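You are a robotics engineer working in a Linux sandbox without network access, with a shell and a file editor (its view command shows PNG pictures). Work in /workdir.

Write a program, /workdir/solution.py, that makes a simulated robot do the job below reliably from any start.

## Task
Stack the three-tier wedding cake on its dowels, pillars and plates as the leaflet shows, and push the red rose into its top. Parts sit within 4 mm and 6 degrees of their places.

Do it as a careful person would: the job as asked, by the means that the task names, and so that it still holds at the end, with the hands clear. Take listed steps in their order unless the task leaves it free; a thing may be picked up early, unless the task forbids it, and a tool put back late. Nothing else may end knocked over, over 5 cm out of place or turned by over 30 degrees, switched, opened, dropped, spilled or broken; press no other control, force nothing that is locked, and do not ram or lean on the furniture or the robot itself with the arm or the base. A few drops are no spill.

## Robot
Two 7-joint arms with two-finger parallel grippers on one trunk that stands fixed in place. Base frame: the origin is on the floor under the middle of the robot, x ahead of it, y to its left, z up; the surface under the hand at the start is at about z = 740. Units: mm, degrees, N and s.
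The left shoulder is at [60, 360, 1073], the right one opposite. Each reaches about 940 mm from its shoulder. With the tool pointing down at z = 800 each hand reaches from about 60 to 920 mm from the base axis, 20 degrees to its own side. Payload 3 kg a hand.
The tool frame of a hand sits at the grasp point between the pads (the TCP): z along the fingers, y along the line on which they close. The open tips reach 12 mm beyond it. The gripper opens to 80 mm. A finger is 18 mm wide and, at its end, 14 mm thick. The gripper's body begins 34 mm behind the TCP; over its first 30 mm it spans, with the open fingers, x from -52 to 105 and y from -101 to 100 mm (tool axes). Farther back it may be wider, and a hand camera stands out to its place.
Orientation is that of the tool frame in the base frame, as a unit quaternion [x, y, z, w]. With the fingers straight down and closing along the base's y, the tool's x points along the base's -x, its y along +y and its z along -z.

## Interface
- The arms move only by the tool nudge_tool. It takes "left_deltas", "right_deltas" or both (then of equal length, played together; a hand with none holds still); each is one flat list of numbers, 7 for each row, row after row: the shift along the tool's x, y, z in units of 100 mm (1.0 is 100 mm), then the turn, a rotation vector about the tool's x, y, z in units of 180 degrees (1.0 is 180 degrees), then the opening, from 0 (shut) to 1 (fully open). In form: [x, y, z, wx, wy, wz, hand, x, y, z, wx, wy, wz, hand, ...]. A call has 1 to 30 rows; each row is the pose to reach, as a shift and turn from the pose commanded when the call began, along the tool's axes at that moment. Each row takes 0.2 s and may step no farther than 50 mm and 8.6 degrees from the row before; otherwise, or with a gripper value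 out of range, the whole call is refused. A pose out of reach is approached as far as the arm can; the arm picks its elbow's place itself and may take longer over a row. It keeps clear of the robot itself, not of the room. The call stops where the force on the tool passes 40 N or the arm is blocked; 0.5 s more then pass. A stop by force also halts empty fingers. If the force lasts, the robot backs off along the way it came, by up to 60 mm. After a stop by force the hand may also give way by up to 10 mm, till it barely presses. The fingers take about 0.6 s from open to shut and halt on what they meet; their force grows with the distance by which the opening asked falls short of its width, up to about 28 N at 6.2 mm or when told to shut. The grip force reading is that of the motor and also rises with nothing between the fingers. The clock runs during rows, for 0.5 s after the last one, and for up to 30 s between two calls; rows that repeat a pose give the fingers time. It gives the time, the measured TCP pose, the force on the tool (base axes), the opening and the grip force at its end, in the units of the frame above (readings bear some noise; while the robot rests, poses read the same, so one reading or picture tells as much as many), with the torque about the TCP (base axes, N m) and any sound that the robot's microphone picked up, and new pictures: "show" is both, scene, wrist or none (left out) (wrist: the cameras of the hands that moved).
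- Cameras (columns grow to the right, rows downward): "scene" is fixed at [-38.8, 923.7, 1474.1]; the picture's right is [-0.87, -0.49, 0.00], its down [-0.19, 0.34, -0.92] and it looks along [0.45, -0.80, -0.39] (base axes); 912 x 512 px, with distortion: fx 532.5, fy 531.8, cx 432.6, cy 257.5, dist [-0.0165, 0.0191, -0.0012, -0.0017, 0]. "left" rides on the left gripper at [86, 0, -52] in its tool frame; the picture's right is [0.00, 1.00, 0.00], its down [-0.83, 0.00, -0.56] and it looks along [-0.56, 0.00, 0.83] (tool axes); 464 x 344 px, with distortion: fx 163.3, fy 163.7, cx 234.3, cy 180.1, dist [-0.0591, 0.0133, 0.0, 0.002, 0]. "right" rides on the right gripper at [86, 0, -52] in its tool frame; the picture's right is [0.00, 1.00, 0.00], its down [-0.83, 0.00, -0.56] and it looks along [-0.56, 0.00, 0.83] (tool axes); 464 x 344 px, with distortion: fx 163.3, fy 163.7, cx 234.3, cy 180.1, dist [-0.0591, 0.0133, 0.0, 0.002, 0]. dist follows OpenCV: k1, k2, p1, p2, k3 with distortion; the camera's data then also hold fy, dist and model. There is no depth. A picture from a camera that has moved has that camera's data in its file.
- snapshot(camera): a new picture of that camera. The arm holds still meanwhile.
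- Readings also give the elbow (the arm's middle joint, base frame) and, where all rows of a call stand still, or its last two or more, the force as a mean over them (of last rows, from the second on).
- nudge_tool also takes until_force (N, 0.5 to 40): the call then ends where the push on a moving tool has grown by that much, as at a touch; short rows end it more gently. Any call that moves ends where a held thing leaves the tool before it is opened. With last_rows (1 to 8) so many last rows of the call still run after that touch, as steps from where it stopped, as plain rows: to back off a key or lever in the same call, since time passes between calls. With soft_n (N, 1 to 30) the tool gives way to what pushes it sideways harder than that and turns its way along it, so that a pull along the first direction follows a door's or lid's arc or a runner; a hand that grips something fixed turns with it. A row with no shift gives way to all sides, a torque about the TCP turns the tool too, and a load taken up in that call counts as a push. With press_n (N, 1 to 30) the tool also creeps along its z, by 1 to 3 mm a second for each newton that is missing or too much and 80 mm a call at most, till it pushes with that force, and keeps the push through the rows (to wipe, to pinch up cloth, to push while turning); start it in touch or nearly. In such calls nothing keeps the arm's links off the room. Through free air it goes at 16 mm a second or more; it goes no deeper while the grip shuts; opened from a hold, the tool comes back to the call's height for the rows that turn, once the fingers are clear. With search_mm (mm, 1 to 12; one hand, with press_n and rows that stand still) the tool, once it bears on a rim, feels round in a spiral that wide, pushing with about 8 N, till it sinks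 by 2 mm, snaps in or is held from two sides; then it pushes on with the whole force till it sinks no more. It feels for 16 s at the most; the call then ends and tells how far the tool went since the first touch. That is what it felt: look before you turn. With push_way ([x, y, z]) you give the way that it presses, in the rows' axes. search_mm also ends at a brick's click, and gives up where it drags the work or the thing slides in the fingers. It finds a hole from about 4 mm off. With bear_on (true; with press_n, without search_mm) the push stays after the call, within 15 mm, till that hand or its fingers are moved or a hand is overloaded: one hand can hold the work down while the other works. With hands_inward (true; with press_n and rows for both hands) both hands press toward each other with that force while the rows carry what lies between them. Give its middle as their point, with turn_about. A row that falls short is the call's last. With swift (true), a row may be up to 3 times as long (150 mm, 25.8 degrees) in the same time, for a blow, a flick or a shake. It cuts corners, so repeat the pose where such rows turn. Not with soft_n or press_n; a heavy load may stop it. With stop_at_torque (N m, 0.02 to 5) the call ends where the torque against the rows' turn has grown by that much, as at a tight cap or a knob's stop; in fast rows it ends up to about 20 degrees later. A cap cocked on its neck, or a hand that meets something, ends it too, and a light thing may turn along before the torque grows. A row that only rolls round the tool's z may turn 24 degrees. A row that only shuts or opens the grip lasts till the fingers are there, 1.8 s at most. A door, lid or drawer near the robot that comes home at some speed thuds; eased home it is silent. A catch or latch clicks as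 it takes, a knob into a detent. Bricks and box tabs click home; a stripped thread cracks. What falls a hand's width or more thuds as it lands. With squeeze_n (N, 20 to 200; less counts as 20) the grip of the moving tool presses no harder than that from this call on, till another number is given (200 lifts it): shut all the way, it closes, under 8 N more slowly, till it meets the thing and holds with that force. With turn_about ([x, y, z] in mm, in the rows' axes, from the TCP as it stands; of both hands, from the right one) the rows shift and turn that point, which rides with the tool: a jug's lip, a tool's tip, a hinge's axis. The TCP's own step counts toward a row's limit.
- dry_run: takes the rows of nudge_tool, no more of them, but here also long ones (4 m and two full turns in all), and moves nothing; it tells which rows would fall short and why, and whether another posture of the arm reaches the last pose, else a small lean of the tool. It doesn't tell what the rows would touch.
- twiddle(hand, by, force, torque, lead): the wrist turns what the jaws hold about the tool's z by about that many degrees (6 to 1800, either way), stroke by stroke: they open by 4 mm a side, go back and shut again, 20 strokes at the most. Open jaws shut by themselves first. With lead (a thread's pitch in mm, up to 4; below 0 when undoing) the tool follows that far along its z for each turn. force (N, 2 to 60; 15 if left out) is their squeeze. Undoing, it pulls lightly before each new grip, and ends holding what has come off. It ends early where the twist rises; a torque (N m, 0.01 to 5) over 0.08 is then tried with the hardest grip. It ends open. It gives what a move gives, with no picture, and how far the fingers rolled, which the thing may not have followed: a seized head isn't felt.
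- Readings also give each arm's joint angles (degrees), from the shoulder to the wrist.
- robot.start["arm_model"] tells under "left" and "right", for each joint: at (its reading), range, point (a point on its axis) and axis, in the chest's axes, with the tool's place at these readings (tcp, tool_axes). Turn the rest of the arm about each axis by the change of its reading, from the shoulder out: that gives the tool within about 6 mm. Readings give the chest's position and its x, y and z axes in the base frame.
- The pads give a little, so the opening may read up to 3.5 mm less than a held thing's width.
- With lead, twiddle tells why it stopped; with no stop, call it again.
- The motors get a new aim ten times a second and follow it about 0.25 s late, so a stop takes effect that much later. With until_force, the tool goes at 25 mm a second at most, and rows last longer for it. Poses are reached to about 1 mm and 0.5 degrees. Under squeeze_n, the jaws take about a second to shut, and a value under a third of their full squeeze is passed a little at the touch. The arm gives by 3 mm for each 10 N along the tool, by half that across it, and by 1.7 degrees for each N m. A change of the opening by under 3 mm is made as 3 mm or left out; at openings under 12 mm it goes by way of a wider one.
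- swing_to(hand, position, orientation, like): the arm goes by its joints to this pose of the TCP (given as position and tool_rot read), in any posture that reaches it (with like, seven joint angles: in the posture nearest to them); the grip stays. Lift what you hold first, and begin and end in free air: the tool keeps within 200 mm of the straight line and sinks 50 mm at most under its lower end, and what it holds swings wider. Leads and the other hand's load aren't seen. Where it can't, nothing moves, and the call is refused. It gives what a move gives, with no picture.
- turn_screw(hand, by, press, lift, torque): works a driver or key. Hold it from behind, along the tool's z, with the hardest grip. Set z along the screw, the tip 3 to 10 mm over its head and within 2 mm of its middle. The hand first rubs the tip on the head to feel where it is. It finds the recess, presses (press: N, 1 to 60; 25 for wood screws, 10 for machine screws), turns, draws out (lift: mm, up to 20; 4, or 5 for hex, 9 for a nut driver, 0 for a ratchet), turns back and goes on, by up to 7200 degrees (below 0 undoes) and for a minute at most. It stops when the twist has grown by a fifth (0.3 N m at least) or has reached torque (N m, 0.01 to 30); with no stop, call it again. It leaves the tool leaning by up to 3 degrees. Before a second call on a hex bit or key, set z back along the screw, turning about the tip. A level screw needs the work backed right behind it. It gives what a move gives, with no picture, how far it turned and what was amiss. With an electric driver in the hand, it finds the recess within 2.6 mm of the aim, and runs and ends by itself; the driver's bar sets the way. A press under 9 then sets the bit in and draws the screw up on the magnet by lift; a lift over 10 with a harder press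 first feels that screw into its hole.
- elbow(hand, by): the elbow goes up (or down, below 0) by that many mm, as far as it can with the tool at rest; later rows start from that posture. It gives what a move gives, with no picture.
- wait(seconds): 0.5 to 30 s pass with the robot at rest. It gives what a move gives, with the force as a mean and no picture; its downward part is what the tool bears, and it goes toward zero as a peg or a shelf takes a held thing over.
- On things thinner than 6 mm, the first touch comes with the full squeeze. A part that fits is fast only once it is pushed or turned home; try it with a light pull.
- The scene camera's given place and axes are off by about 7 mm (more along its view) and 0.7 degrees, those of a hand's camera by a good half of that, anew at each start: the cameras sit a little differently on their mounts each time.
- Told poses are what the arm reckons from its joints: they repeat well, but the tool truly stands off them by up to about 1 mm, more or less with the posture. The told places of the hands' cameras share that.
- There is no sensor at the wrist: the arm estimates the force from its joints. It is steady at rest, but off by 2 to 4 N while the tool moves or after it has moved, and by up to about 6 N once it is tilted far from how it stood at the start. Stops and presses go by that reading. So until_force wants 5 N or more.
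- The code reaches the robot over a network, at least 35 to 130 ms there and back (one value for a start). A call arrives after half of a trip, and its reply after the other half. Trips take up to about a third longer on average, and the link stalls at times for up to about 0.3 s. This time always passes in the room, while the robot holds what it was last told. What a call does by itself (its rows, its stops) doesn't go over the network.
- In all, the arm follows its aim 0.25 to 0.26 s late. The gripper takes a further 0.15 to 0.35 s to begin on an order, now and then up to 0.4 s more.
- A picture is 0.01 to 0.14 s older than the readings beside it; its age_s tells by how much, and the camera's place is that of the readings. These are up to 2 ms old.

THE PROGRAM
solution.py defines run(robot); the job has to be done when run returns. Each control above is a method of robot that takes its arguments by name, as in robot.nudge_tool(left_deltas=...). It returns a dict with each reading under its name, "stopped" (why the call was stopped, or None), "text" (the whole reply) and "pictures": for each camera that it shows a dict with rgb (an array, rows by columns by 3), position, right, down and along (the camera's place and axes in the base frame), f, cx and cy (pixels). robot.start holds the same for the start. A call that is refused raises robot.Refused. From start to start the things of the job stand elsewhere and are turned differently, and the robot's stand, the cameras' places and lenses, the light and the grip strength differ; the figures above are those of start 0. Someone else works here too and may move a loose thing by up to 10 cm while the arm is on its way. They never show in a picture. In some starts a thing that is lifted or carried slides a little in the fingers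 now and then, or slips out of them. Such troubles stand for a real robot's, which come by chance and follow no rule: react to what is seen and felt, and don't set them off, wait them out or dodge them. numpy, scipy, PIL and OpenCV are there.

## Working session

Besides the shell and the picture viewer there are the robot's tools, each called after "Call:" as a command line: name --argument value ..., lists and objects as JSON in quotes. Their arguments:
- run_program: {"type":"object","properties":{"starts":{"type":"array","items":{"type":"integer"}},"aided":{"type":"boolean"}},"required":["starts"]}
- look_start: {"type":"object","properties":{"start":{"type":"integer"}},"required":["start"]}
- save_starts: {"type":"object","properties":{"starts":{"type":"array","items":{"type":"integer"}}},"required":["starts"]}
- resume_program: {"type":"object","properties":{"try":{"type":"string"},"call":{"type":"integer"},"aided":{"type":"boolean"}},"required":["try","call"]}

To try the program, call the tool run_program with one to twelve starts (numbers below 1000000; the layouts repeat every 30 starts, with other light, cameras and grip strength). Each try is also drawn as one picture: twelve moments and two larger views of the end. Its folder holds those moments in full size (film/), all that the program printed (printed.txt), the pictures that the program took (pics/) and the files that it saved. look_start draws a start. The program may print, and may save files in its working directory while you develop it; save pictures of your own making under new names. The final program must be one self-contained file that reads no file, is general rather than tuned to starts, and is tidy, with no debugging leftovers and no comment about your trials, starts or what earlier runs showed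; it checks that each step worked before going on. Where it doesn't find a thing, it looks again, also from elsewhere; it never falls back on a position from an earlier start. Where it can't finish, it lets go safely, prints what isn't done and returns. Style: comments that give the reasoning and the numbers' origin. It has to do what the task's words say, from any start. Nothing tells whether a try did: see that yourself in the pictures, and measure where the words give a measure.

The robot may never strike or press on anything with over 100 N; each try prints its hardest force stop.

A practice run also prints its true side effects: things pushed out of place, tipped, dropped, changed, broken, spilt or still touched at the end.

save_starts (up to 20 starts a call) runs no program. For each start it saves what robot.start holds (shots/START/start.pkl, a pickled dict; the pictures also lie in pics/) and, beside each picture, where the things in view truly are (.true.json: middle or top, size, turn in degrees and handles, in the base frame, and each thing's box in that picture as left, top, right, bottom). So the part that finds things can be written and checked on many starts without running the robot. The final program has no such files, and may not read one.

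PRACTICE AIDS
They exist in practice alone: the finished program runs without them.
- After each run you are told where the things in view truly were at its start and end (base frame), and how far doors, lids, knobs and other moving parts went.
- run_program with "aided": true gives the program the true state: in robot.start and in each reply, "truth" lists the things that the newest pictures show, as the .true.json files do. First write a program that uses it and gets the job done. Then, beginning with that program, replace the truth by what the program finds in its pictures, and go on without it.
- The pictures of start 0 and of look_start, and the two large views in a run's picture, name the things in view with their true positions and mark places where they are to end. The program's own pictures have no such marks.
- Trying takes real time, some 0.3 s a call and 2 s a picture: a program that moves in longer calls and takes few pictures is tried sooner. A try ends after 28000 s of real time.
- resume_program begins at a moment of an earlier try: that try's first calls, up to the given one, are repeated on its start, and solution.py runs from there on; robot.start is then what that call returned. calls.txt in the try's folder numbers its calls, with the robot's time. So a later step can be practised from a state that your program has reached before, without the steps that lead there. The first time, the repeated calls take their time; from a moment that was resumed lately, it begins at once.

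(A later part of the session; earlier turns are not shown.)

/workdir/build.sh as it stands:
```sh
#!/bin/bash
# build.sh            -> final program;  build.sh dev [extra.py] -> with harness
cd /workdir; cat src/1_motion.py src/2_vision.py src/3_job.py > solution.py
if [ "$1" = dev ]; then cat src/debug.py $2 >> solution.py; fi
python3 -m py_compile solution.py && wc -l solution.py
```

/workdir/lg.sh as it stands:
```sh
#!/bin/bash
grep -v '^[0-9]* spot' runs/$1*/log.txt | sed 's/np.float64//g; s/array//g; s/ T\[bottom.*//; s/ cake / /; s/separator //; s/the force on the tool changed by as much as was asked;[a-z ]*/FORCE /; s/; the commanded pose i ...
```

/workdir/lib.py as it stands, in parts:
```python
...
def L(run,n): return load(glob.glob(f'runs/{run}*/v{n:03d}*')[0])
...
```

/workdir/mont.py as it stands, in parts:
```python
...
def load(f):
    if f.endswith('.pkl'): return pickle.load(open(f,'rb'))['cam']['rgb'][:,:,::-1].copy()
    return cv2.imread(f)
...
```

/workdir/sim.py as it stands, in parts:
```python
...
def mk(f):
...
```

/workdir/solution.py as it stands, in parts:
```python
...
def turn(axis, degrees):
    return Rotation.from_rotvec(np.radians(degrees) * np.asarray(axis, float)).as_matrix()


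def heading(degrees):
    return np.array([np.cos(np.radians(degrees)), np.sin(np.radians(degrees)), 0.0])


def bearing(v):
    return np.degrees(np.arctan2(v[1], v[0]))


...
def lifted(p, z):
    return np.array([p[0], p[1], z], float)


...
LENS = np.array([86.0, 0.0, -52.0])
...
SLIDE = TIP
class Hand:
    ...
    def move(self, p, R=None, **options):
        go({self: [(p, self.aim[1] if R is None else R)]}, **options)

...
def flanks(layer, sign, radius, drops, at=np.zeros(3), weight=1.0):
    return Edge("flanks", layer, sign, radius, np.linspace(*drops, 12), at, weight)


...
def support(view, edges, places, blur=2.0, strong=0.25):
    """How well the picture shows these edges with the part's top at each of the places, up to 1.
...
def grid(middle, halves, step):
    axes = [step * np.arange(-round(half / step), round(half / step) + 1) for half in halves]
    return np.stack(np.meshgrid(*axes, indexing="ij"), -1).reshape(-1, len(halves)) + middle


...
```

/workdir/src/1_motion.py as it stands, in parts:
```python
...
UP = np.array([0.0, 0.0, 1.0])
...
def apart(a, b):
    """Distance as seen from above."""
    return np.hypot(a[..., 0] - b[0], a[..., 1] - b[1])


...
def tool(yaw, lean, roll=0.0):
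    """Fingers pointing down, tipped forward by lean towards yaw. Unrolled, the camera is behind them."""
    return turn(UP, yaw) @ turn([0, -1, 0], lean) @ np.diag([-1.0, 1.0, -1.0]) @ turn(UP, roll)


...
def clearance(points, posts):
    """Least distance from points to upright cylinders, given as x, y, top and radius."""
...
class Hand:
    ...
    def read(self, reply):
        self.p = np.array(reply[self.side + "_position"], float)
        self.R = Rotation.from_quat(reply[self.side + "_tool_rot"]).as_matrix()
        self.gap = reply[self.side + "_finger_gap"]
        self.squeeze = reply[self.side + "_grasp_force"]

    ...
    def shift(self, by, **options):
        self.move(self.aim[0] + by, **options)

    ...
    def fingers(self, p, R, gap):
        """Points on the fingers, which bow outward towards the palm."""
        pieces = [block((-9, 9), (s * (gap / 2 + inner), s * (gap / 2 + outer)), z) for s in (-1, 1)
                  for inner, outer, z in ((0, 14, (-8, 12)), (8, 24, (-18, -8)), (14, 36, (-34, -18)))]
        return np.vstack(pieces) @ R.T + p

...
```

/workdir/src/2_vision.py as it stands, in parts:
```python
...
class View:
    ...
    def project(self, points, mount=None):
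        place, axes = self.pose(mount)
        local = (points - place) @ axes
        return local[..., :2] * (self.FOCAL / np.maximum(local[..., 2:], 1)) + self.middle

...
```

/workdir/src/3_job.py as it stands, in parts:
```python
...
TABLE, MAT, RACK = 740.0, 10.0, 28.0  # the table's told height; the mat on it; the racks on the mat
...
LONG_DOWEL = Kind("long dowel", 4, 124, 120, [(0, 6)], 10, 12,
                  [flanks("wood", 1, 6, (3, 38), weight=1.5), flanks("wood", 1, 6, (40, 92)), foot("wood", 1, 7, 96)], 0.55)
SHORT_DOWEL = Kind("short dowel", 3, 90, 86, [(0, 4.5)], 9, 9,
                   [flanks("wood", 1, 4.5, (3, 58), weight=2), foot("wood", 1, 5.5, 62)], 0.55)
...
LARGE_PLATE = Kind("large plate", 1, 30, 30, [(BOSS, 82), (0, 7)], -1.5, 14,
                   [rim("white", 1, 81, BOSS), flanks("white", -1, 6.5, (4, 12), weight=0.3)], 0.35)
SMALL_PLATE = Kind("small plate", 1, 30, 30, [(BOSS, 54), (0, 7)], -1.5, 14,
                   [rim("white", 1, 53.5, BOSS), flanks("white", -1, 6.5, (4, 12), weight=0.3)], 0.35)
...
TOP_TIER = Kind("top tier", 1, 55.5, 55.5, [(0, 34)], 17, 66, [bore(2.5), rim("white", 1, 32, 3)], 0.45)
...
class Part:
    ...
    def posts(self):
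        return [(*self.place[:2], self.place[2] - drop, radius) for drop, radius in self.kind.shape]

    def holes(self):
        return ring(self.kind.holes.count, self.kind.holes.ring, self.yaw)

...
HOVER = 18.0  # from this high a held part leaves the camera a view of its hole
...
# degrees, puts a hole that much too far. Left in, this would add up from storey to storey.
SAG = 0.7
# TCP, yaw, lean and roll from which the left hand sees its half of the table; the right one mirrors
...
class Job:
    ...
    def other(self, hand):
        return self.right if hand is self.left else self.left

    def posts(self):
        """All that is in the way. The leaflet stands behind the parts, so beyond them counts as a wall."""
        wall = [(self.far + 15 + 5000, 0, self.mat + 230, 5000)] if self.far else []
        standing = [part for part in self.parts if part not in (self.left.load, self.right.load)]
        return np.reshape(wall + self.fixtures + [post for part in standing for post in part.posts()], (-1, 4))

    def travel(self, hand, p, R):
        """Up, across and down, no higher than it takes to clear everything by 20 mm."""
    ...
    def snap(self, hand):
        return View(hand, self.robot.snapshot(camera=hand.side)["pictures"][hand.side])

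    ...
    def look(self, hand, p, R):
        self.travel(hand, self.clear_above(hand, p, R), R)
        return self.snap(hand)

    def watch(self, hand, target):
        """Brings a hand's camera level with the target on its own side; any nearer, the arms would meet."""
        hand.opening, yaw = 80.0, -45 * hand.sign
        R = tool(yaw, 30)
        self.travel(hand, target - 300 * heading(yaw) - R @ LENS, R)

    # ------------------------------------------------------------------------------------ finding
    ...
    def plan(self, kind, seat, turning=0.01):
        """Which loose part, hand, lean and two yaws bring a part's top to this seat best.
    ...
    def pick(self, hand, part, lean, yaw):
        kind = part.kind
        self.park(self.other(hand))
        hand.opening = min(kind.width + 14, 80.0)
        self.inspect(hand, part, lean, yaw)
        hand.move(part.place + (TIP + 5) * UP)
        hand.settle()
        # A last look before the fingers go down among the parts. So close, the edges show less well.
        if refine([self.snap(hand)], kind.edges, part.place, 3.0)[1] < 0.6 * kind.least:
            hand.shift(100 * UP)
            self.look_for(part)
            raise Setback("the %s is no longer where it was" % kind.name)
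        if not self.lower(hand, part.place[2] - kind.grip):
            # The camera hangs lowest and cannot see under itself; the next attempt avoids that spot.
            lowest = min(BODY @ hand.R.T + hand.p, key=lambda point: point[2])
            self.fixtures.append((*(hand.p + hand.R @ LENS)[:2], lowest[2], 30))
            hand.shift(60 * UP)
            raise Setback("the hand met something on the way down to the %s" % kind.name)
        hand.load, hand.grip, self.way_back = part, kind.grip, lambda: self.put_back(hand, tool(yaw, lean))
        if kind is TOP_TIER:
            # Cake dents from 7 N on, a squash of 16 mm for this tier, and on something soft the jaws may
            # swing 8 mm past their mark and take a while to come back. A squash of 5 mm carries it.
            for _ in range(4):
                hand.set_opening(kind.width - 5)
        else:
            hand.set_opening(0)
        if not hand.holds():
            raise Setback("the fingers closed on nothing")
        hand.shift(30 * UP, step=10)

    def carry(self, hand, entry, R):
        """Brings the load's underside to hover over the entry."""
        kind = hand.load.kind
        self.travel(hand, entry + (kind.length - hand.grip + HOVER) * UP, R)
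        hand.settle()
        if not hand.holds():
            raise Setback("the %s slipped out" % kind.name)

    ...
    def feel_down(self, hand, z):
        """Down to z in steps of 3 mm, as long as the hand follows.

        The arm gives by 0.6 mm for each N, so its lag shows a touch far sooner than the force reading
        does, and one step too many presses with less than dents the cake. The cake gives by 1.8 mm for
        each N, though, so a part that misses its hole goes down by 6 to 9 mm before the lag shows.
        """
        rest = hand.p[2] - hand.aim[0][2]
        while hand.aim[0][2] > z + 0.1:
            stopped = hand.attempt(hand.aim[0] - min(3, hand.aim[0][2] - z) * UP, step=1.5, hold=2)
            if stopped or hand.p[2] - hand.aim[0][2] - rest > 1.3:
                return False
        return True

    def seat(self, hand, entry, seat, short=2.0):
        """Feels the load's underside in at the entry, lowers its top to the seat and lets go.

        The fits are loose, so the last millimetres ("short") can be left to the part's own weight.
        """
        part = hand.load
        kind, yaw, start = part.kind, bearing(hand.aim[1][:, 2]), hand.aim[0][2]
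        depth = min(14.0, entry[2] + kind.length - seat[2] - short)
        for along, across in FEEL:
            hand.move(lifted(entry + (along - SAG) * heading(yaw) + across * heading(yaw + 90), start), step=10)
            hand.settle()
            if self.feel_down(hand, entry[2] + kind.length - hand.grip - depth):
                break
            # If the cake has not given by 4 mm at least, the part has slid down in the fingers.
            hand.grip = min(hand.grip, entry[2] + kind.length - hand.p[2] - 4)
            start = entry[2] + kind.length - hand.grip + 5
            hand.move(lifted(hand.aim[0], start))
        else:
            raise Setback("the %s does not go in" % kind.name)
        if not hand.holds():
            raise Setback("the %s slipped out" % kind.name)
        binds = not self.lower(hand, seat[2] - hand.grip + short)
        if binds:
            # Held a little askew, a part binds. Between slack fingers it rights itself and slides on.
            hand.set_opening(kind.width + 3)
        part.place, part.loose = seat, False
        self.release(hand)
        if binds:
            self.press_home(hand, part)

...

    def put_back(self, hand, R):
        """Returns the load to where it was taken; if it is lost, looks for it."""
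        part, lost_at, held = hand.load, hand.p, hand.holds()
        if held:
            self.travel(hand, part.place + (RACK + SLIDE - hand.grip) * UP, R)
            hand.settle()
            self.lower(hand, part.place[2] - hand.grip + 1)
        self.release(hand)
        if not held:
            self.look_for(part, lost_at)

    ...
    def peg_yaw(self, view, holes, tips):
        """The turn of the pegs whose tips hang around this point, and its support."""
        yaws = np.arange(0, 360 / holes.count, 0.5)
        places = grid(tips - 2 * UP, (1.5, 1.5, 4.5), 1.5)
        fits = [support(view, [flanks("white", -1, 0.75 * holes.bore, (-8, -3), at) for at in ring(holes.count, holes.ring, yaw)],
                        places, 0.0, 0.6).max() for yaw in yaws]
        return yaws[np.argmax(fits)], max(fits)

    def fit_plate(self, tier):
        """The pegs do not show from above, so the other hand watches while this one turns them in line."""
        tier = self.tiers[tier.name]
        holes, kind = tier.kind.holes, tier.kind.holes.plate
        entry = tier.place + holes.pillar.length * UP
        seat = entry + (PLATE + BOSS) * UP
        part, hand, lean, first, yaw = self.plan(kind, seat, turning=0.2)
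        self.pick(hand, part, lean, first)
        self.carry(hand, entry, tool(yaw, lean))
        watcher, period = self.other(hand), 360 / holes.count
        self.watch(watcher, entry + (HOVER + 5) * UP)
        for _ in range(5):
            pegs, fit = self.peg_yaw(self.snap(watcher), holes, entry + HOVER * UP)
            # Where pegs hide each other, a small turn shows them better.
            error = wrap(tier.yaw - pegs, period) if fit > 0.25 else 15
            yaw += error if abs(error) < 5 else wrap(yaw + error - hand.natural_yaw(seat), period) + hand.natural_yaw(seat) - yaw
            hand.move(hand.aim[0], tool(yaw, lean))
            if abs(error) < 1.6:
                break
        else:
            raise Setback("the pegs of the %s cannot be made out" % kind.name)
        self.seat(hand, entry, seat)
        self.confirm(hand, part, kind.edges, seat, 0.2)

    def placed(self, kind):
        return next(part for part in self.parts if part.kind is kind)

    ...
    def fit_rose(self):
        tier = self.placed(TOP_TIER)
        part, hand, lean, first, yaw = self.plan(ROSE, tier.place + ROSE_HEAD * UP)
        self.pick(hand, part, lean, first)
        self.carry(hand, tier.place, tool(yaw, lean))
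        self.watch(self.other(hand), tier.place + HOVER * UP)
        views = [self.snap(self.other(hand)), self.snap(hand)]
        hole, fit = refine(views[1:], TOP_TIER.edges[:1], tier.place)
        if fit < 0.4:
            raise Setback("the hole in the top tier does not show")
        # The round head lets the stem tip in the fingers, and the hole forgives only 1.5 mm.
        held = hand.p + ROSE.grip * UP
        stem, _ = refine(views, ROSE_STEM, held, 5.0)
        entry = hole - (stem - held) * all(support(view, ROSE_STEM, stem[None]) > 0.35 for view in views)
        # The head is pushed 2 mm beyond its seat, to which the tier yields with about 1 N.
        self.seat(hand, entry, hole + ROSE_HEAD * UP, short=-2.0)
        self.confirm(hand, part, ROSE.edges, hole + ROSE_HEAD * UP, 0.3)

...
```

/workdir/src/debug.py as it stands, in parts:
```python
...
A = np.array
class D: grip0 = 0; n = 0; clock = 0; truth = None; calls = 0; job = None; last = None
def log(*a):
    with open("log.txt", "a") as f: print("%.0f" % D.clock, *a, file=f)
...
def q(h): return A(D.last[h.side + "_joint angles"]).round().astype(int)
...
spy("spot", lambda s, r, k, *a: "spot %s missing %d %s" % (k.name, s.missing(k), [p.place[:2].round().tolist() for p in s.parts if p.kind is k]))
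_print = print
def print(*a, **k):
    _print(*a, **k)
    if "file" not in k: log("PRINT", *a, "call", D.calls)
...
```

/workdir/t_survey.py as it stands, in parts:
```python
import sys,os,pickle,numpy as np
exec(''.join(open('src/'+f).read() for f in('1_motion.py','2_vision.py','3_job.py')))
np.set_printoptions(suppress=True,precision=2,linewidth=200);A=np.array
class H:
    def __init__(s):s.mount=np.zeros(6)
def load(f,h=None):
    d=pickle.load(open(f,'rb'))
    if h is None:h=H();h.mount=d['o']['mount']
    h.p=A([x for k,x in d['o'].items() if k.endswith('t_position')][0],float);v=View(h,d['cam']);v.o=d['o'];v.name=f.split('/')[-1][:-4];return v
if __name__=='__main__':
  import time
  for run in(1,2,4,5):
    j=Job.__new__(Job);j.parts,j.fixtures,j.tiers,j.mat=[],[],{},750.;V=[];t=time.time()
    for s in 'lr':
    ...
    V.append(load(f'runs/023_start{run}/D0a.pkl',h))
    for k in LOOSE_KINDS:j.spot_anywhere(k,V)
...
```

View /workdir/runs/046_start46/film.png

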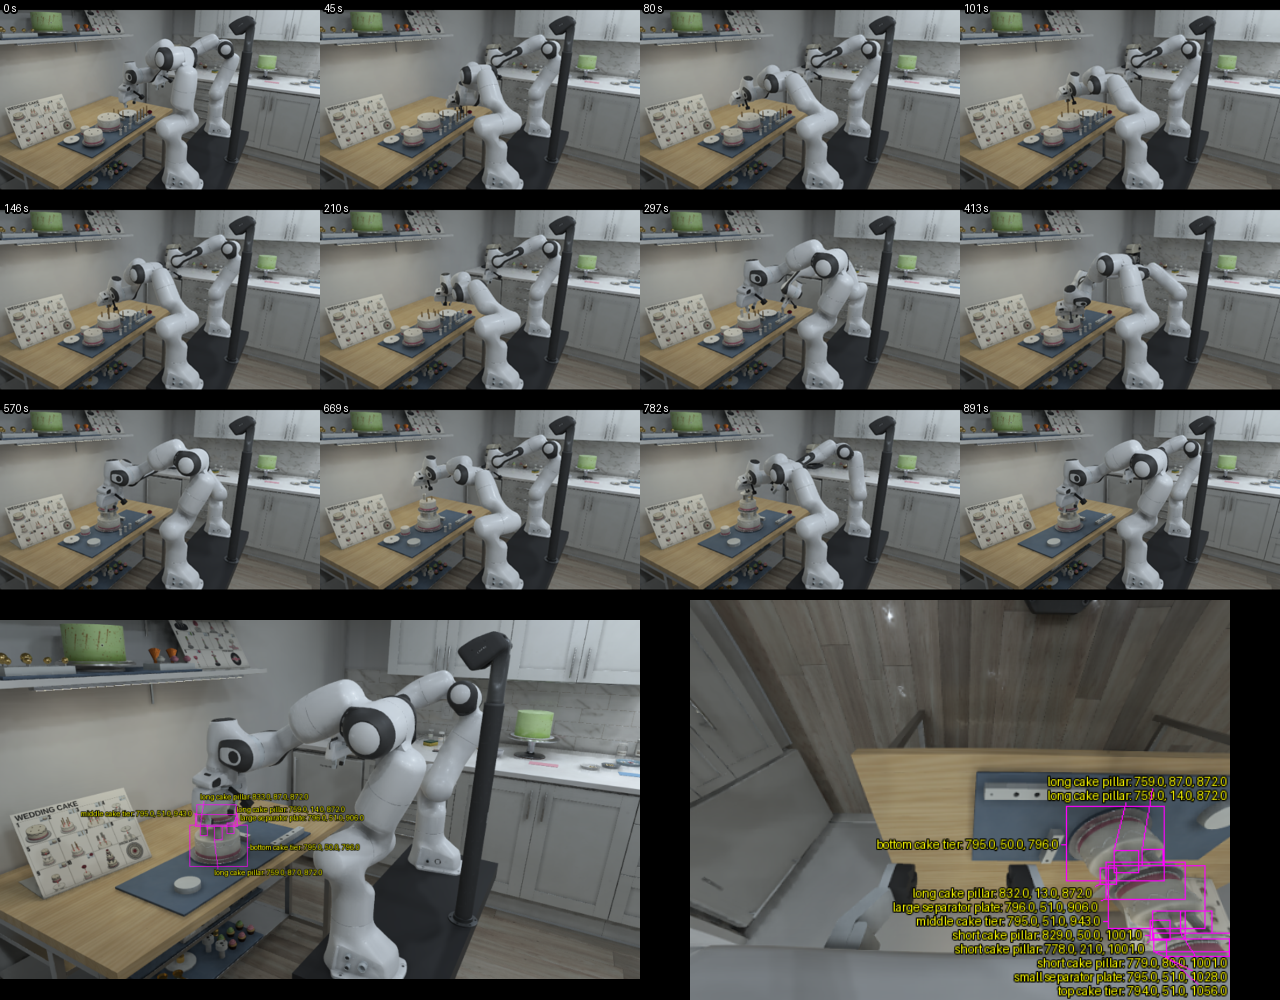

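```bash
cd /workdir; python3 - <<'EOF'
import glob,re,numpy as np,collections
rows=[]
for f in sorted(glob.glob('runs/04[1-6]*/log.txt')):
    for l in open(f):
        m=re.match(r'\d+ plan (.*?) \[\s*([-\d.]+)\s+([-\d.]+)',l)
        if m: rows.append((f[5:-8],m[1],float(m[2]),float(m[3])))
P=np.array([r[2:] for r in rows])
for r in rows:
    n=sum(1 for q in rows if q[1]==r[1] and np.hypot(q[2]-r[2],q[3]-r[3])<7)
    if n<8: print(r)
EOF
grep -h "calib right" runs/04[1-6]*/log.txt | sed 's/.*\] \[(array(\[//; s/np.float64//g' | tr -d '()[]array' | awk -F, '{printf "%.0f,%.0f|%.0f,%.0f ", $1,$2,$5,$6}'
```

```text
('041_start17', 'small plate', 776.0, 395.2)
('042_start27', 'small plate', 793.3, 357.0)
('042_start27', 'small plate', 791.5, 358.0)
('042_start27', 'small plate', 791.5, 357.9)
('042_start27', 'small plate', 791.5, 357.9)
('043_start27', 'top tier', 876.6, 317.5)
('043_start27', 'top tier', 847.3, 229.5)
('046_start46', 'large plate', 754.8, -246.3)
('046_start47', 'top tier', 807.4, 251.3)
795,49|701,319 795,50|700,319 795,49|700,318 794,50|699,320 795,50|700,320 795,48|701,319 795,49|700,319 795,48|701,318 795,50|700,320 795,50|700,319 795,49|701,318 795,49|700,320 795,49|700,318 795,49|700,320 795,49|701,318 795,49|700,320 796,49|701,318 795,49|700,319 795,50|700,319 795,50|700,318 795,49|700,319 796,49|701,319 795,50|700,321 795,49|700,319 795,49|700,321 795,50|700,320 795,50|700,319 795,50|700,320 795,49|700,320 794,50|699,320 795,50|700,318 795,49|700,320 795,49|701,318 795,49|700,320 795,49|700,319 795,50|700,319 794,50|700,319 
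```

```bash
cd /workdir; cat sim.py; cat lib.py | head -30; ls runs/046_start39/state*
```

```text
# offline planning with a saved state
exec(open('lib.py').read())
class FR:
    start=pickle.load(open('shots/0/start.pkl','rb'))
def mk(f):
    st=pickle.load(open(f,'rb')); job=Job(FR)
    K = {k.name: k for k in LOOSE_KINDS + [BOTTOM_TIER, MIDDLE_TIER]}
    job.mat, job.fixtures, job.far = st["mat"], [f for f in st["fixtures"] if f[3] < 1000], st.get("far", 914)
    for n, place, yaw, loose, filled in st["parts"]:
        p = Part(K[n], place, yaw); p.loose = loose; p.filled = {i: K[k] for i, k in filled.items()}; job.parts.append(p)
        if K[n].holes: job.tiers[n] = p
    return job
exec(open('t_survey.py').read().split("if __name__")[0])
import glob
def L(run,n): return load(glob.glob(f'runs/{run}*/v{n:03d}*')[0])
def overlay(v,circles,k=3,crop=None,half=110):
    im=cv2.cvtColor((255*(v.grey/255).clip(0,1)**.8).astype(np.uint8),cv2.COLOR_GRAY2BGR)
    c=v.project(A(crop if crop is not None else circles[0][0],float)).astype(int);o=(c-half).clip(0,A(v.SIZE)-2*half)
    im=cv2.resize(im[o[1]:o[1]+2*half,o[0]:o[0]+2*half],None,fx=k,fy=k,interpolation=cv2.INTER_CUBIC)
    for p,r in circles:
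        for u in v.project(A(p,float)+ring(36 if r>8 else 12,r,0)): cv2.circle(im,tuple(((u-o+.5)*k).astype(int).tolist()),1,(0,0,255),-1)
    return im[::-1,::-1].copy()
runs/046_start39/state_large_plate.pkl
runs/046_start39/state_long_dowels.pkl
runs/046_start39/state_long_pillars.pkl
runs/046_start39/state_middle_tier.pkl
runs/046_start39/state_rose.pkl
runs/046_start39/state_short_dowels.pkl
runs/046_start39/state_short_pillars.pkl
runs/046_start39/state_small_plate.pkl
runs/046_start39/state_survey_of_the_table.pkl
runs/046_start39/state_top_tier.pkl
```

```bash
cd /workdir; cat > t_moved.py <<'EOF'
exec(open('sim.py').read())
import sys
from multiprocessing import Pool
def case(a):
    name,state,dx,dy=a
    job=mk('runs/046_start39/state_%s.pkl'%state)
    kind={'L':LARGE_PLATE,'S':SMALL_PLATE,'T':TOP_TIER}[name]
    part=job.placed(kind); part.place=part.place+A([dx,dy,0])
    others=np.reshape(job.fixtures+[q for p in job.parts if p is not part for q in p.posts()],(-1,4))
    gap=(apart(others,part.place)-others[:,3]).min()-kind.radius
    if gap<2 or np.hypot(dx,dy)>101: return '  .'
    job.far=max(job.far,part.place[0]+kind.radius)
    t=job.tiers['bottom tier' if name=='L' else 'middle tier']
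    seat=t.place+{'L':79,'S':64,'T':105}[name]*UP
    try: part,hand,lean,first,yaw=job.plan(kind,seat,turning=0.2)
    except GiveUp: return '  X'
    p=part.place-kind.grip*UP; R=tool(first,lean); posts=job.posts(); beside=posts[apart(posts,p)>posts[:,3]]
    room=min(hand.room(p,R,posts),clearance(hand.fingers(p,R,min(kind.width+14,80)),beside))
    return '%3d'%min(room,9)
if __name__=='__main__':
  with Pool(6) as pool:
    for name,state in (('L','long_pillars'),('S','short_pillars'),('T','small_plate')):
        print(name,'rows dx=+100..-100, cols dy=+100..-100')
        for dx in range(100,-101,-20):
            print('%4d'%dx,''.join(pool.map(case,[(name,state,dx,dy) for dy in range(100,-101,-20)])))
EOF
time python3 t_moved.py
```

```text
L rows dx=+100..-100, cols dy=+100..-100
 100   .  .  .  .  .  9  .  .  .  .  .
  80   .  .  .  .  9  9  9  9  9  .  .
  60   .  .  .  .  9  9  9  9  9  9  .
  40   .  .  .  .  9  9  9  9  9  9  .
  20   .  .  .  .  9  9  9  9  9  9  .
   0   .  .  .  .  9  9  9  9  9  9  9
 -20   .  .  .  .  9  9  9  9  9  9  .
 -40   .  .  .  .  8  9  7  9  9  9  .
 -60   .  .  .  .  7  9  9  9  9  9  .
 -80   .  .  .  .  9  9  9  9  9  .  .
-100   .  .  .  .  .  .  .  .  .  .  .
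S rows dx=+100..-100, cols dy=+100..-100
 100   .  .  .  .  .  X  .  .  .  .  .
  80   .  .  X  X  9  9  9  1  X  .  .
  60   .  9  9  9  9  7  9  6  0  .  .
  40   .  9  9  9  9  9  9  9  .  .  .
  20   .  9  9  9  9  9  9  9  .  .  .
   0   9  9  9  9  8  9  9  8  .  .  .
 -20   .  9  9  9  9  9  9  9  .  .  .
 -40   .  9  9  9  9  9  9  9  .  .  .
 -60   .  9  9  9  9  9  9  9  .  .  .
 -80   .  .  9  9  9  .  .  .  .  .  .
-100   .  .  .  .  .  .  .  .  .  .  .
T rows dx=+100..-100, cols dy=+100..-100
 100   .  .  .  .  .  X  .  .  .  .  .
  80   .  .  X  X  X  X  X  X  X  .  .
  60   .  5  5  2  2  2  2  1  X  X  .
  40   .  5  5  5  5  5  5  X  X  X  .
  20   .  5  5  5  5  5  2  X  X  .  .
   0   5  5  5  5  5  5  2  X  .  .  .
 -20   .  5  5  5  5  5  5  2  .  .  .
 -40   .  5  5  5  5  5  5  5  .  .  .
 -60   .  5  5  5  5  5  5  .  .  .  .
 -80   .  .  5  5  5  5  5  .  .  .  .
-100   .  .  .  .  .  5  .  .  .  .  .
real	0m24.504s
user	0m45.053s
sys	0m0.257s
```

```bash
cd /workdir; for f in runs/03[2-9]*/log.txt runs/04[1-36]*/log.txt; do r=$(grep ' held .* off ' $f | tr -d '[]' | awk '{n=NF; if ($(n-2)<-4.5 || $n>2 || $(n-3)^2+$(n-4)^2>12) printf "%s_%s(%s,%s,%s,t%s) ", $3,$5,$(n-4),$(n-3),$(n-2),$n}'); [ -n "$r" ] && echo "${f:5:11} $r"; done | cut -c1-200; grep -h ' held .* off ' runs/046*/log.txt | awk '{print $3,$4,$5}' | sort | uniq -c
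```

```text
034_start9/ large_sugar(-0.5,-1.7,4.7,t5) large_sugar(-0.5,-1.7,4.7,t5) 
035_start9/ large_sugar(0.3,-1.,2.5,t3) large_sugar(0.3,-1.,2.5,t3) 
036_start14 long_dowel(0.2,-0.4,-15.3,t0) 
036_start21 short_pillar(-0.6,0.5,-11.4,t0) 
041_start27 long_dowel(0.8,-0.8,-16.7,t0) 
043_start33 long_dowel(0.3,0.8,-11.7,t1) 
043_start34 short_pillar(0.9,0.1,-11.7,t1) 
046_start47 long_dowel(1.1,0.2,-13.7,t0) 
     15 large separator plate
     48 long cake dowel
     47 long cake pillar
     36 short cake dowel
     24 short cake pillar
      1 small separator plate
```

```bash
cd /workdir; cp -r src src_046; python3 - <<'EOF'
p='src/3_job.py'; s=open(p).read()
s=s.replace("SAG = 0.7","SAG = 0.5")
s=s.replace('''        self.travel(hand, target - 300 * heading(yaw) - R @ LENS, R)
''','''        return self.look(hand, target - 300 * heading(yaw) - R @ LENS, R)
''')
s=s.replace('''        """Brings a hand's camera level with the target on its own side; any nearer, the arms would meet."""''',
'''        """A picture from the hand's own side, level with the target; any nearer, the arms would meet."""''')
s=s.replace('''        watcher, period = self.other(hand), 360 / holes.count
        self.watch(watcher, entry + (HOVER + 5) * UP)
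        for _ in range(5):
            pegs, fit = self.peg_yaw(self.snap(watcher), holes, entry + HOVER * UP)
''','''        period = 360 / holes.count
        for _ in range(5):
            pegs, fit = self.peg_yaw(self.watch(self.other(hand), entry + (HOVER + 5) * UP), holes, entry + HOVER * UP)
''')
s=s.replace('''        self.watch(self.other(hand), tier.place + HOVER * UP)
        views = [self.snap(self.other(hand)), self.snap(hand)]
''','''        views = [self.watch(self.other(hand), tier.place + HOVER * UP), self.snap(hand)]
''')
s=s.replace('''            hand.move(lifted(hand.aim[0], start))
        else:
''','''            hand.move(lifted(hand.aim[0], start))
            if kind in (LONG_DOWEL, SHORT_DOWEL):
                self.straighten(hand)
        else:
''')
s=s.replace('''    def seat(self, hand, entry, seat, short=2.0):''','''    def straighten(self, hand):
        """A dowel that has met the cake may have swung between the fingers, which shows from the side."""
        kind, (p, R) = hand.load.kind, hand.aim
        drops, swings = np.linspace(25, kind.length - hand.grip - 10, 5), np.arange(-15, 15.1, 0.5)
        view, pivots = self.watch(self.other(hand), p - drops.mean() * UP), grid(p, (2, 2, 0), 0.5)
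        fits = [support(view, [flanks("wood", 1, kind.radius, (-5, 5), turn(R[:, 1], swing) @ UP * -drop) for drop in drops],
                        pivots, 0.0, 0.6).max() for swing in swings]
        if max(fits) > 0.35:
            hand.move(p, turn(R[:, 1], -swings[np.argmax(fits)]) @ R)

    def seat(self, hand, entry, seat, short=2.0):''')
s=s.replace("lambda: self.put_back(hand, tool(yaw, lean))","lambda: self.put_back(hand, yaw)")
s=s.replace('''    def put_back(self, hand, R):''','''    def put_back(self, hand, yaw):''')
s=s.replace('''        if held:
            self.travel(hand, part.place + (RACK + SLIDE - hand.grip) * UP, R)
''','''        if held:
            R = turn(UP, yaw - bearing(hand.aim[1][:, 2])) @ hand.aim[1]
            self.travel(hand, part.place + (RACK + SLIDE - hand.grip) * UP, R)
''')
open(p,'w').write(s)
p='src/debug.py'; s=open(p).read()
s=s.replace('''_print = print
''','''_st = Job.straighten
def straighten(self, hand):
    R = hand.aim[1]; _st(self, hand)
    log("  v%d straightened by %.1f" % (D.n, np.degrees(Rotation.from_matrix(R.T @ hand.aim[1]).as_rotvec()[1])), "watcher", self.other(hand).p)
Job.straighten = straighten
_fd = Job.feel_down
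def feel_down(self, hand, z):
    lags, att = [hand.p[2] - hand.aim[0][2]], hand.attempt
    def attempt(*a, **k):
        r = att(*a, **k); lags.append(hand.p[2] - hand.aim[0][2]); return r
    hand.attempt = attempt
    try: return _fd(self, hand, z)
    finally:
        del hand.attempt
        with open("lags.txt", "a") as f: _print(hand.load.kind.name, hand.side, A(lags), file=f)
Job.feel_down = feel_down
_print = print
''')
open(p,'w').write(s)
EOF
cat > x10.py <<'EOF'
_i2 = Job.__init__
def _init2(self, robot):
    global FEEL
    _i2(self, robot)
    FEEL = [(5, 0), (0, -4)] + FEEL; _print("INJECT misses")
Job.__init__ = _init2
LAST = 2
EOF
./build.sh dev x10.py; grep -n "long dowel\|straight" solution.py | head
```

```text
1355 solution.py
131:        """Moves in a straight line; returns why the arm stopped short, or None."""
491:# The upper part of a long dowel counts for more, since that is what a short one lacks. The dark gap
493:LONG_DOWEL = Kind("long dowel", 4, 124, 120, [(0, 6)], 10, 12,
874:    def straighten(self, hand):
902:                self.straighten(hand)
1198:                ("long dowels", self.fit_all, BOTTOM_TIER, "dowel"),
1291:_st = Job.straighten
1292:def straighten(self, hand):
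1294:    log("  v%d straightened by %.1f" % (D.n, np.degrees(Rotation.from_matrix(R.T @ hand.aim[1]).as_rotvec()[1])), "watcher", self.other(hand).p)
1295:Job.straighten = straighten
```

```bash
cd /workdir; cat > x10.py <<'EOF'
_c2 = Job.carry
TILTS = [5, -4, 2.5, -7, 6, -5, 3]
def carry(self, hand, entry, R):
    if hand.load.kind in (LONG_DOWEL, SHORT_DOWEL) and TILTS:
        t = TILTS.pop(0); log("INJECT tilt", t); R = R @ turn([0, 1, 0], t)
    _c2(self, hand, entry, R)
Job.carry = carry
LAST = 6
EOF
./build.sh dev x10.py
```

```text
1356 solution.py
```

Call:
run_program --starts '[33,50,51]' --aided true

```text
start 33: the program ran to its end; ended at 764 s after 527 calls; force stops 0; side effects: none; picture: runs/047_start33/film.png
truly, at the start (base frame, mm): bottom cake tier middle [795.0, 50.0, 796.0], turned -90.0 degrees; long cake dowel middle [630.0, -115.0, 814.0], turned -90.0 degrees; long cake pillar middle [697.0, -115.0, 780.0], turned -90.0 degrees; long cake dowel middle [630.0, -163.0, 814.0], turned -90.0 degrees; long cake pillar middle [697.0, -177.0, 780.0], turned -90.0 degrees; long cake dowel middle [630.0, -211.0, 814.0], turned -90.0 degrees; long cake pillar middle [697.0, -239.0, 780.0], turned -90.0 degrees; long cake dowel middle [630.0, -259.0, 814.0], turned -90.0 degrees; long cake pillar middle [697.0, -301.0, 780.0], turned -90.0 degrees; large separator plate middle [830.0, -255.0, 765.0], turned -90.0 degrees; middle cake tier middle [700.0, 320.0, 808.0], turned -90.0 degrees; short cake dowel middle [780.0, -115.0, 797.0], turned -90.0 degrees; short cake pillar middle [630.0, 110.0, 772.0], turned -90.0 degrees; short cake dowel middle [830.0, -115.0, 797.0], turned -90.0 degrees; short cake pillar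 middle [630.0, 50.0, 772.0], turned -90.0 degrees; short cake dowel middle [880.0, -115.0, 797.0], turned -90.0 degrees
truly, at the end (base frame, mm): bottom cake tier middle [795.0, 50.0, 796.0], turned -90.0 degrees; long cake pillar middle [831.0, 12.0, 872.0], turned -90.0 degrees; long cake pillar middle [831.0, 86.0, 872.0], turned -74.0 degrees; long cake pillar middle [758.0, 13.0, 872.0], turned -68.0 degrees; long cake pillar middle [757.0, 86.0, 872.0], turned -83.0 degrees; large separator plate middle [794.0, 49.0, 906.0], turned -90.0 degrees; middle cake tier middle [794.0, 49.0, 943.0], turned -90.0 degrees; short cake dowel middle [828.0, 50.0, 966.0], turned -75.0 degrees; short cake pillar middle [630.0, 110.0, 772.0], turned -90.0 degrees; short cake dowel middle [777.0, 79.0, 966.0], turned -98.0 degrees; short cake pillar middle [630.0, 50.0, 772.0], turned -90.0 degrees; short cake dowel middle [777.0, 20.0, 966.0], turned -90.0 degrees; short cake pillar middle [630.0, -10.0, 772.0], turned -90.0 degrees; small separator plate middle [860.0, 375.0, 765.0], turned -90.0 degrees; top cake tier middle [865.0, 240.0, 777.0], turned -90.0 degrees; large red sugar rose middle [631.0, -314.0, 783.0], turned -90.0 degrees
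Done: survey of the table
Done: long dowels
Done: long pillars
Done: large plate
Done: middle tier
Done: short dowels

start 50: the program ran to its end; ended at 778 s after 517 calls; force stops 0; side effects: none; picture: runs/047_start50/film.png
truly, at the start (base frame, mm): bottom cake tier middle [795.0, 50.0, 796.0], turned -90.0 degrees; long cake dowel middle [630.0, -115.0, 814.0], turned -90.0 degrees; long cake pillar middle [697.0, -115.0, 780.0], turned -90.0 degrees; long cake dowel middle [630.0, -163.0, 814.0], turned -90.0 degrees; long cake pillar middle [697.0, -177.0, 780.0], turned -90.0 degrees; long cake dowel middle [630.0, -211.0, 814.0], turned -90.0 degrees; long cake pillar middle [697.0, -239.0, 780.0], turned -90.0 degrees; long cake dowel middle [630.0, -259.0, 814.0], turned -90.0 degrees; long cake pillar middle [697.0, -301.0, 780.0], turned -90.0 degrees; large separator plate middle [830.0, -255.0, 765.0], turned -90.0 degrees; middle cake tier middle [700.0, 320.0, 808.0], turned -90.0 degrees; short cake dowel middle [780.0, -115.0, 797.0], turned -90.0 degrees; short cake pillar middle [630.0, 110.0, 772.0], turned -90.0 degrees; short cake dowel middle [830.0, -115.0, 797.0], turned -90.0 degrees; short cake pillar middle [630.0, 50.0, 772.0], turned -90.0 degrees; short cake dowel middle [880.0, -115.0, 797.0], turned -90.0 degrees
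truly, at the end (base frame, mm): bottom cake tier middle [795.0, 50.0, 796.0], turned -90.0 degrees; long cake pillar middle [833.0, 14.0, 872.0], turned -90.0 degrees; long cake pillar middle [832.0, 87.0, 872.0], turned -74.0 degrees; long cake pillar middle [759.0, 13.0, 872.0], turned -68.0 degrees; long cake pillar middle [759.0, 86.0, 872.0], turned -83.0 degrees; large separator plate middle [796.0, 50.0, 906.0], turned -89.0 degrees; middle cake tier middle [797.0, 50.0, 943.0], turned -90.0 degrees; short cake dowel middle [830.0, 50.0, 966.0], turned -76.0 degrees; short cake pillar middle [630.0, 110.0, 772.0], turned -90.0 degrees; short cake dowel middle [779.0, 80.0, 966.0], turned -100.0 degrees; short cake pillar middle [630.0, 50.0, 772.0], turned -90.0 degrees; short cake dowel middle [780.0, 21.0, 966.0], turned -90.0 degrees; short cake pillar middle [630.0, -10.0, 772.0], turned -90.0 degrees; small separator plate middle [860.0, 375.0, 765.0], turned -90.0 degrees; top cake tier middle [865.0, 240.0, 777.0], turned -90.0 degrees; large red sugar rose middle [631.0, -314.0, 783.0], turned -90.0 degrees
Done: survey of the table
Done: long dowels
Done: long pillars
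Done: large plate
Done: middle tier
Done: short dowels

start 51: the program ran to its end; ended at 756 s after 519 calls; force stops 0; side effects: none; picture: runs/047_start51/film.png
truly, at the start (base frame, mm): bottom cake tier middle [795.0, 50.0, 796.0], turned -90.0 degrees; long cake dowel middle [630.0, -115.0, 814.0], turned -90.0 degrees; long cake pillar middle [697.0, -115.0, 780.0], turned -90.0 degrees; long cake dowel middle [630.0, -163.0, 814.0], turned -90.0 degrees; long cake pillar middle [697.0, -177.0, 780.0], turned -90.0 degrees; long cake dowel middle [630.0, -211.0, 814.0], turned -90.0 degrees; long cake pillar middle [697.0, -239.0, 780.0], turned -90.0 degrees; long cake dowel middle [630.0, -259.0, 814.0], turned -90.0 degrees; long cake pillar middle [697.0, -301.0, 780.0], turned -90.0 degrees; large separator plate middle [830.0, -255.0, 765.0], turned -90.0 degrees; middle cake tier middle [700.0, 320.0, 808.0], turned -90.0 degrees; short cake dowel middle [780.0, -115.0, 797.0], turned -90.0 degrees; short cake pillar middle [630.0, 110.0, 772.0], turned -90.0 degrees; short cake dowel middle [830.0, -115.0, 797.0], turned -90.0 degrees; short cake pillar middle [630.0, 50.0, 772.0], turned -90.0 degrees; short cake dowel middle [880.0, -115.0, 797.0], turned -90.0 degrees
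truly, at the end (base frame, mm): bottom cake tier middle [795.0, 50.0, 796.0], turned -90.0 degrees; long cake pillar middle [833.0, 13.0, 872.0], turned -91.0 degrees; long cake pillar middle [832.0, 87.0, 872.0], turned -75.0 degrees; long cake pillar middle [759.0, 12.0, 872.0], turned -67.0 degrees; long cake pillar middle [759.0, 86.0, 872.0], turned -82.0 degrees; large separator plate middle [796.0, 49.0, 906.0], turned -90.0 degrees; middle cake tier middle [796.0, 50.0, 943.0], turned -90.0 degrees; short cake dowel middle [830.0, 49.0, 966.0], turned -75.0 degrees; short cake pillar middle [630.0, 110.0, 772.0], turned -90.0 degrees; short cake dowel middle [780.0, 79.0, 966.0], turned -105.0 degrees; short cake pillar middle [630.0, 50.0, 772.0], turned -90.0 degrees; short cake dowel middle [779.0, 20.0, 966.0], turned -90.0 degrees; short cake pillar middle [630.0, -10.0, 772.0], turned -90.0 degrees; small separator plate middle [860.0, 375.0, 765.0], turned -90.0 degrees; top cake tier middle [865.0, 240.0, 777.0], turned -90.0 degrees; large red sugar rose middle [631.0, -314.0, 783.0], turned -90.0 degrees
Done: survey of the table
Done: long dowels
Done: long pillars
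Done: large plate
Done: middle tier
Done: short dowels
```

```bash
cd /workdir; for s in 33 50 51; do echo "== $s"; ./lg.sh 047_start$s | grep -E "INJECT|straightened|felt at|lower stopped|pressed|SOUND|SHORT" | sed 's/felt at.*lag/felt/; s/goal.*//; s/^[0-9]* *//; s/watcher.*//; s/straightened by/str/; s/INJECT tilt/\n*/; s/lower stopped at.*/BIND/' | tr '\n' ' ' | tr -s ' ' | sed 's/\*/\n*/g'; echo; done; cat runs/047_start33/lags.txt | cut -c1-100
```

```text
== 33
 
* 5 felt 1.8 v12 str -5.5 BIND pressed home long dowel 
* -4 felt 2.4 v17 str 4.5 
* 2.5 felt 2.5 v22 str -2.5 
* -7 felt 2.1 v27 str 7.0 
* 6 felt 1.4 v64 str -6.5 felt 0.6 v65 str 0.0 
* -5 felt 2.2 v70 str 10.0 felt 1.7 v71 str -5.5 
* 3 felt 1.9 v76 str -3.5 
== 50
 
* 5 felt 1.9 v12 str -5.5 BIND pressed home long dowel 
* -4 felt 3.1 v17 str 3.5 
* 2.5 felt 1.5 v22 str -3.0 BIND pressed home long dowel 
* -7 felt 2.3 v27 str 6.5 
* 6 felt 1.3 v63 str -6.0 felt 1.5 v64 str 0.5 
* -5 felt 1.5 v69 str 9.0 felt 1.4 v70 str -4.5 
* 3 felt 2.3 v75 str -3.5 
== 51
 
* 5 felt 2.7 v12 str -5.0 
* -4 felt 1.2 v17 str 4.0 
* 2.5 felt 0.9 v22 str -3.0 
* -7 felt 2.4 v27 str 6.5 BIND pressed home long dowel 
* 6 felt 1.9 v63 str -6.5 
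* -5 felt 1.8 v68 str 9.5 BIND pressed home short dowel 
* 3 felt 1.7 v73 str -3.5 felt 1.5 v74 str -1.0 
long dowel left [ 0.1  0.6  0.3  0.4  0.3 -0.3  0.2  0.7  1.2  1.8]
long dowel left [ 0.1 -0.1  0.   0.8 -0.1  0.1  0.  -0.1]
long dowel left [-0.1 -0.2  0.2  0.2  0.1  0.3 -0.1 -0.2  0.1  1.1  2.4]
long dowel left [-0.1 -0.5  0.2  0.3 -0.4 -0.1  0.4  0.1]
long dowel left [ 0.3 -0.1 -0.5 -0.4 -0.1 -0.5 -0.2  0.2  0.6  1.1  2.5]
long dowel left [-0.3 -0.2  0.2  0.3 -0.4  0.4 -0.1  0.2]
long dowel right [ 0.4 -0.4  0.2  0.3 -0.2  0.   0.   0.9  0.5  1.1  2.1]
long dowel right [-0.2  0.7  0.5  0.3  0.4 -0.2  0.5  0.4]
long pillar left [0.6 0.2 0.3 0.9 0.5 0.5 0.5 0.4 0.5 0.5 0.8 0.4]
long pillar right [ 0.6 -0.2  0.5  0.5  0.   0.3  0.6  0.3  0.2  0.6 -0.3 -0.1]
long pillar right [-0.9 -0.5 -0.2 -0.3 -0.2 -0.7 -0.5 -0.6 -0.6 -0.4 -0.6 -0.7]
long pillar right [-0.2  0.  -0.7  0.2 -0.5 -0.3 -0.5 -0.2 -0.4  0.  -0.8  0.1]
large plate right [ 0.   0.5  0.5  0.5  0.   0.2 -0.1  0.7  0.4  0.2]
short dowel right [-0.1  0.3  0.2  0.3  0.7  0.2  0.3  0.7  0.6  1.4]
short dowel right [-0.8 -0.1  0.6]
short dowel right [0.3 0.1 0.8 0.8 1.4 1.5 1.4 0.7]
short dowel right [ 0.2  0.3  0.2  0.2  0.3 -0.1  0.1  0.6 -0.1  0.9  2.2]
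short dowel right [ 0.2  0.2  0.2 -0.2  0.2  1.7]
short dowel right [ 0.   0.3  0.4  0.9  0.  -0.6  0.5  0.2]
short dowel right [ 0.2  0.  -0.2  0.3 -0.4  0.2  0.2  0.3  0.2  1.   1.9]
short dowel right [ 0.1 -0.2  0.3  0.2  0.1 -0.1  0.4  0.3]
```

```bash
cd /workdir; cat > t_s.py <<'EOF'
exec(open('sim.py').read())
ims=[]
for run,n in (('047_start33',70),('047_start33',71),('047_start51',68),('047_start33',12)):
    v=L(run,n); o=pickle.load(open(glob.glob(f'runs/{run}*/v{n:03d}*')[0],'rb'))['o']; p,R=o['other']
    kind=SHORT_DOWEL if n>50 else LONG_DOWEL
    drops, swings = np.linspace(25, kind.length - 6 - 10, 5), np.arange(-15, 15.1, 1)
    pivots=grid(p,(2,2,0),.5)
    fits = [support(v, [flanks("wood", 1, kind.radius, (-5, 5), turn(R[:, 1], swing) @ UP * -drop) for drop in drops], pivots, 0.0, 0.6).max() for swing in swings]
    print(run,n,(100*A(fits)).round().astype(int))
    c=v.project(p-40*UP).astype(int)
    w=np.nan_to_num(v.layers['wood'],nan=-3); box=np.s_[c[1]-55:c[1]+55,c[0]-35:c[0]+35]
    ims.append(np.hstack([v.grey[box]*1.3,(w[box]+3)*130])[::-1,::-1])
cv2.imwrite('v/a.png',cv2.resize(np.hstack(ims).clip(0,255).astype(np.uint8),None,fx=2.4,fy=2.4,interpolation=cv2.INTER_CUBIC))
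EOF
python3 t_s.py; grep "held" runs/047_start33/log.txt | tail -8
```

```text
047_start33 70 [ 24  33  43  54  60  62  62  60  59  59  59  59  59  57  55  47  34  18   3  -8 -16 -20 -21 -18 -16 -13 -11  -9  -8  -6  -4]
047_start33 71 [  3   4   4   3   2   1   1   0  -7 -15  -4   9  26  43  57  67  72  76  79  81  81  81  80  75  63  49  32  14  -3 -15 -22]
047_start51 68 [ 18  30  40  52  60  63  64  63  61  59  57  57  56  54  53  49  40  26  11  -2 -13 -19 -22 -21 -18 -15 -13 -10  -8  -6  -5]
047_start33 12 [-10 -11 -12 -13 -13 -10  -9  -6  -3  -1  -1  -1   3  12  24  35  43  51  57  64  68  68  65  60  52  40  25  13   2  -5 -10]
587     held short cake dowel off [-3.2 -1.4  0. ] tilt 6
606     held short cake dowel off [-2.6 -1.7 -0.1] tilt 6
614     held short cake dowel off [ 0.3  0.2 -0.2] tilt 1
651     held short cake dowel off [3.3 1.8 0.1] tilt 5
671     held short cake dowel off [2.7 2.4 0.2] tilt 5
683     held short cake dowel off [-2.6 -1.3 -0.3] tilt 5
719     held short cake dowel off [-2.3 -0.9  0.6] tilt 3
739     held short cake dowel off [-1.4 -1.3  1. ] tilt 4
```

View /workdir/v/a.png

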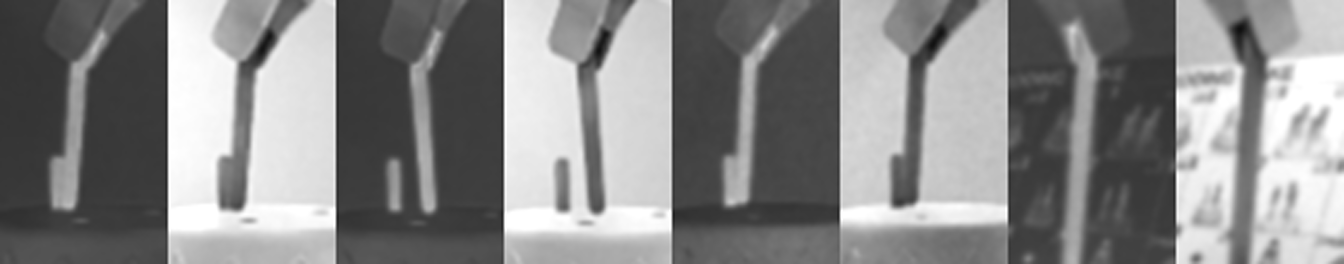

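```bash
cd /workdir; python3 - <<'EOF'
p='src/3_job.py'; s=open(p).read()
s=s.replace('''        kind, (p, R) = hand.load.kind, hand.aim
        drops,''','''        kind = hand.load.kind
        # Those that are in stick out by 0.4 of their length at most; above them it shows by itself.
        hand.shift(0.4 * kind.length * UP)
        p, R = hand.aim
        drops,''')
old=s[s.index("        rest = hand.p[2] - hand.aim[0][2]\n"):s.index("    def straighten")]
new='''        lags = [0.0, hand.p[2] - hand.aim[0][2]]
        while hand.aim[0][2] > z + 0.1:
            stopped = hand.attempt(hand.aim[0] - min(3, hand.aim[0][2] - z) * UP, step=1.5, hold=2)
            lags.append(hand.p[2] - hand.aim[0][2])
            # In free air the lag scatters by 0.35 mm.
            if stopped or lags[-1] - np.median(lags[:-1]) > 1.3:
                return False
        return True

'''
s=s.replace(old,new)
open(p,'w').write(s)
EOF
sed -i 's/^LAST = 6/LAST = None/; s/^TILTS = .*/TILTS = [0, 0, 0, -4, -6, -5, 4]/' x10.py; ./build.sh dev x10.py
```

```text
1361 solution.py
```

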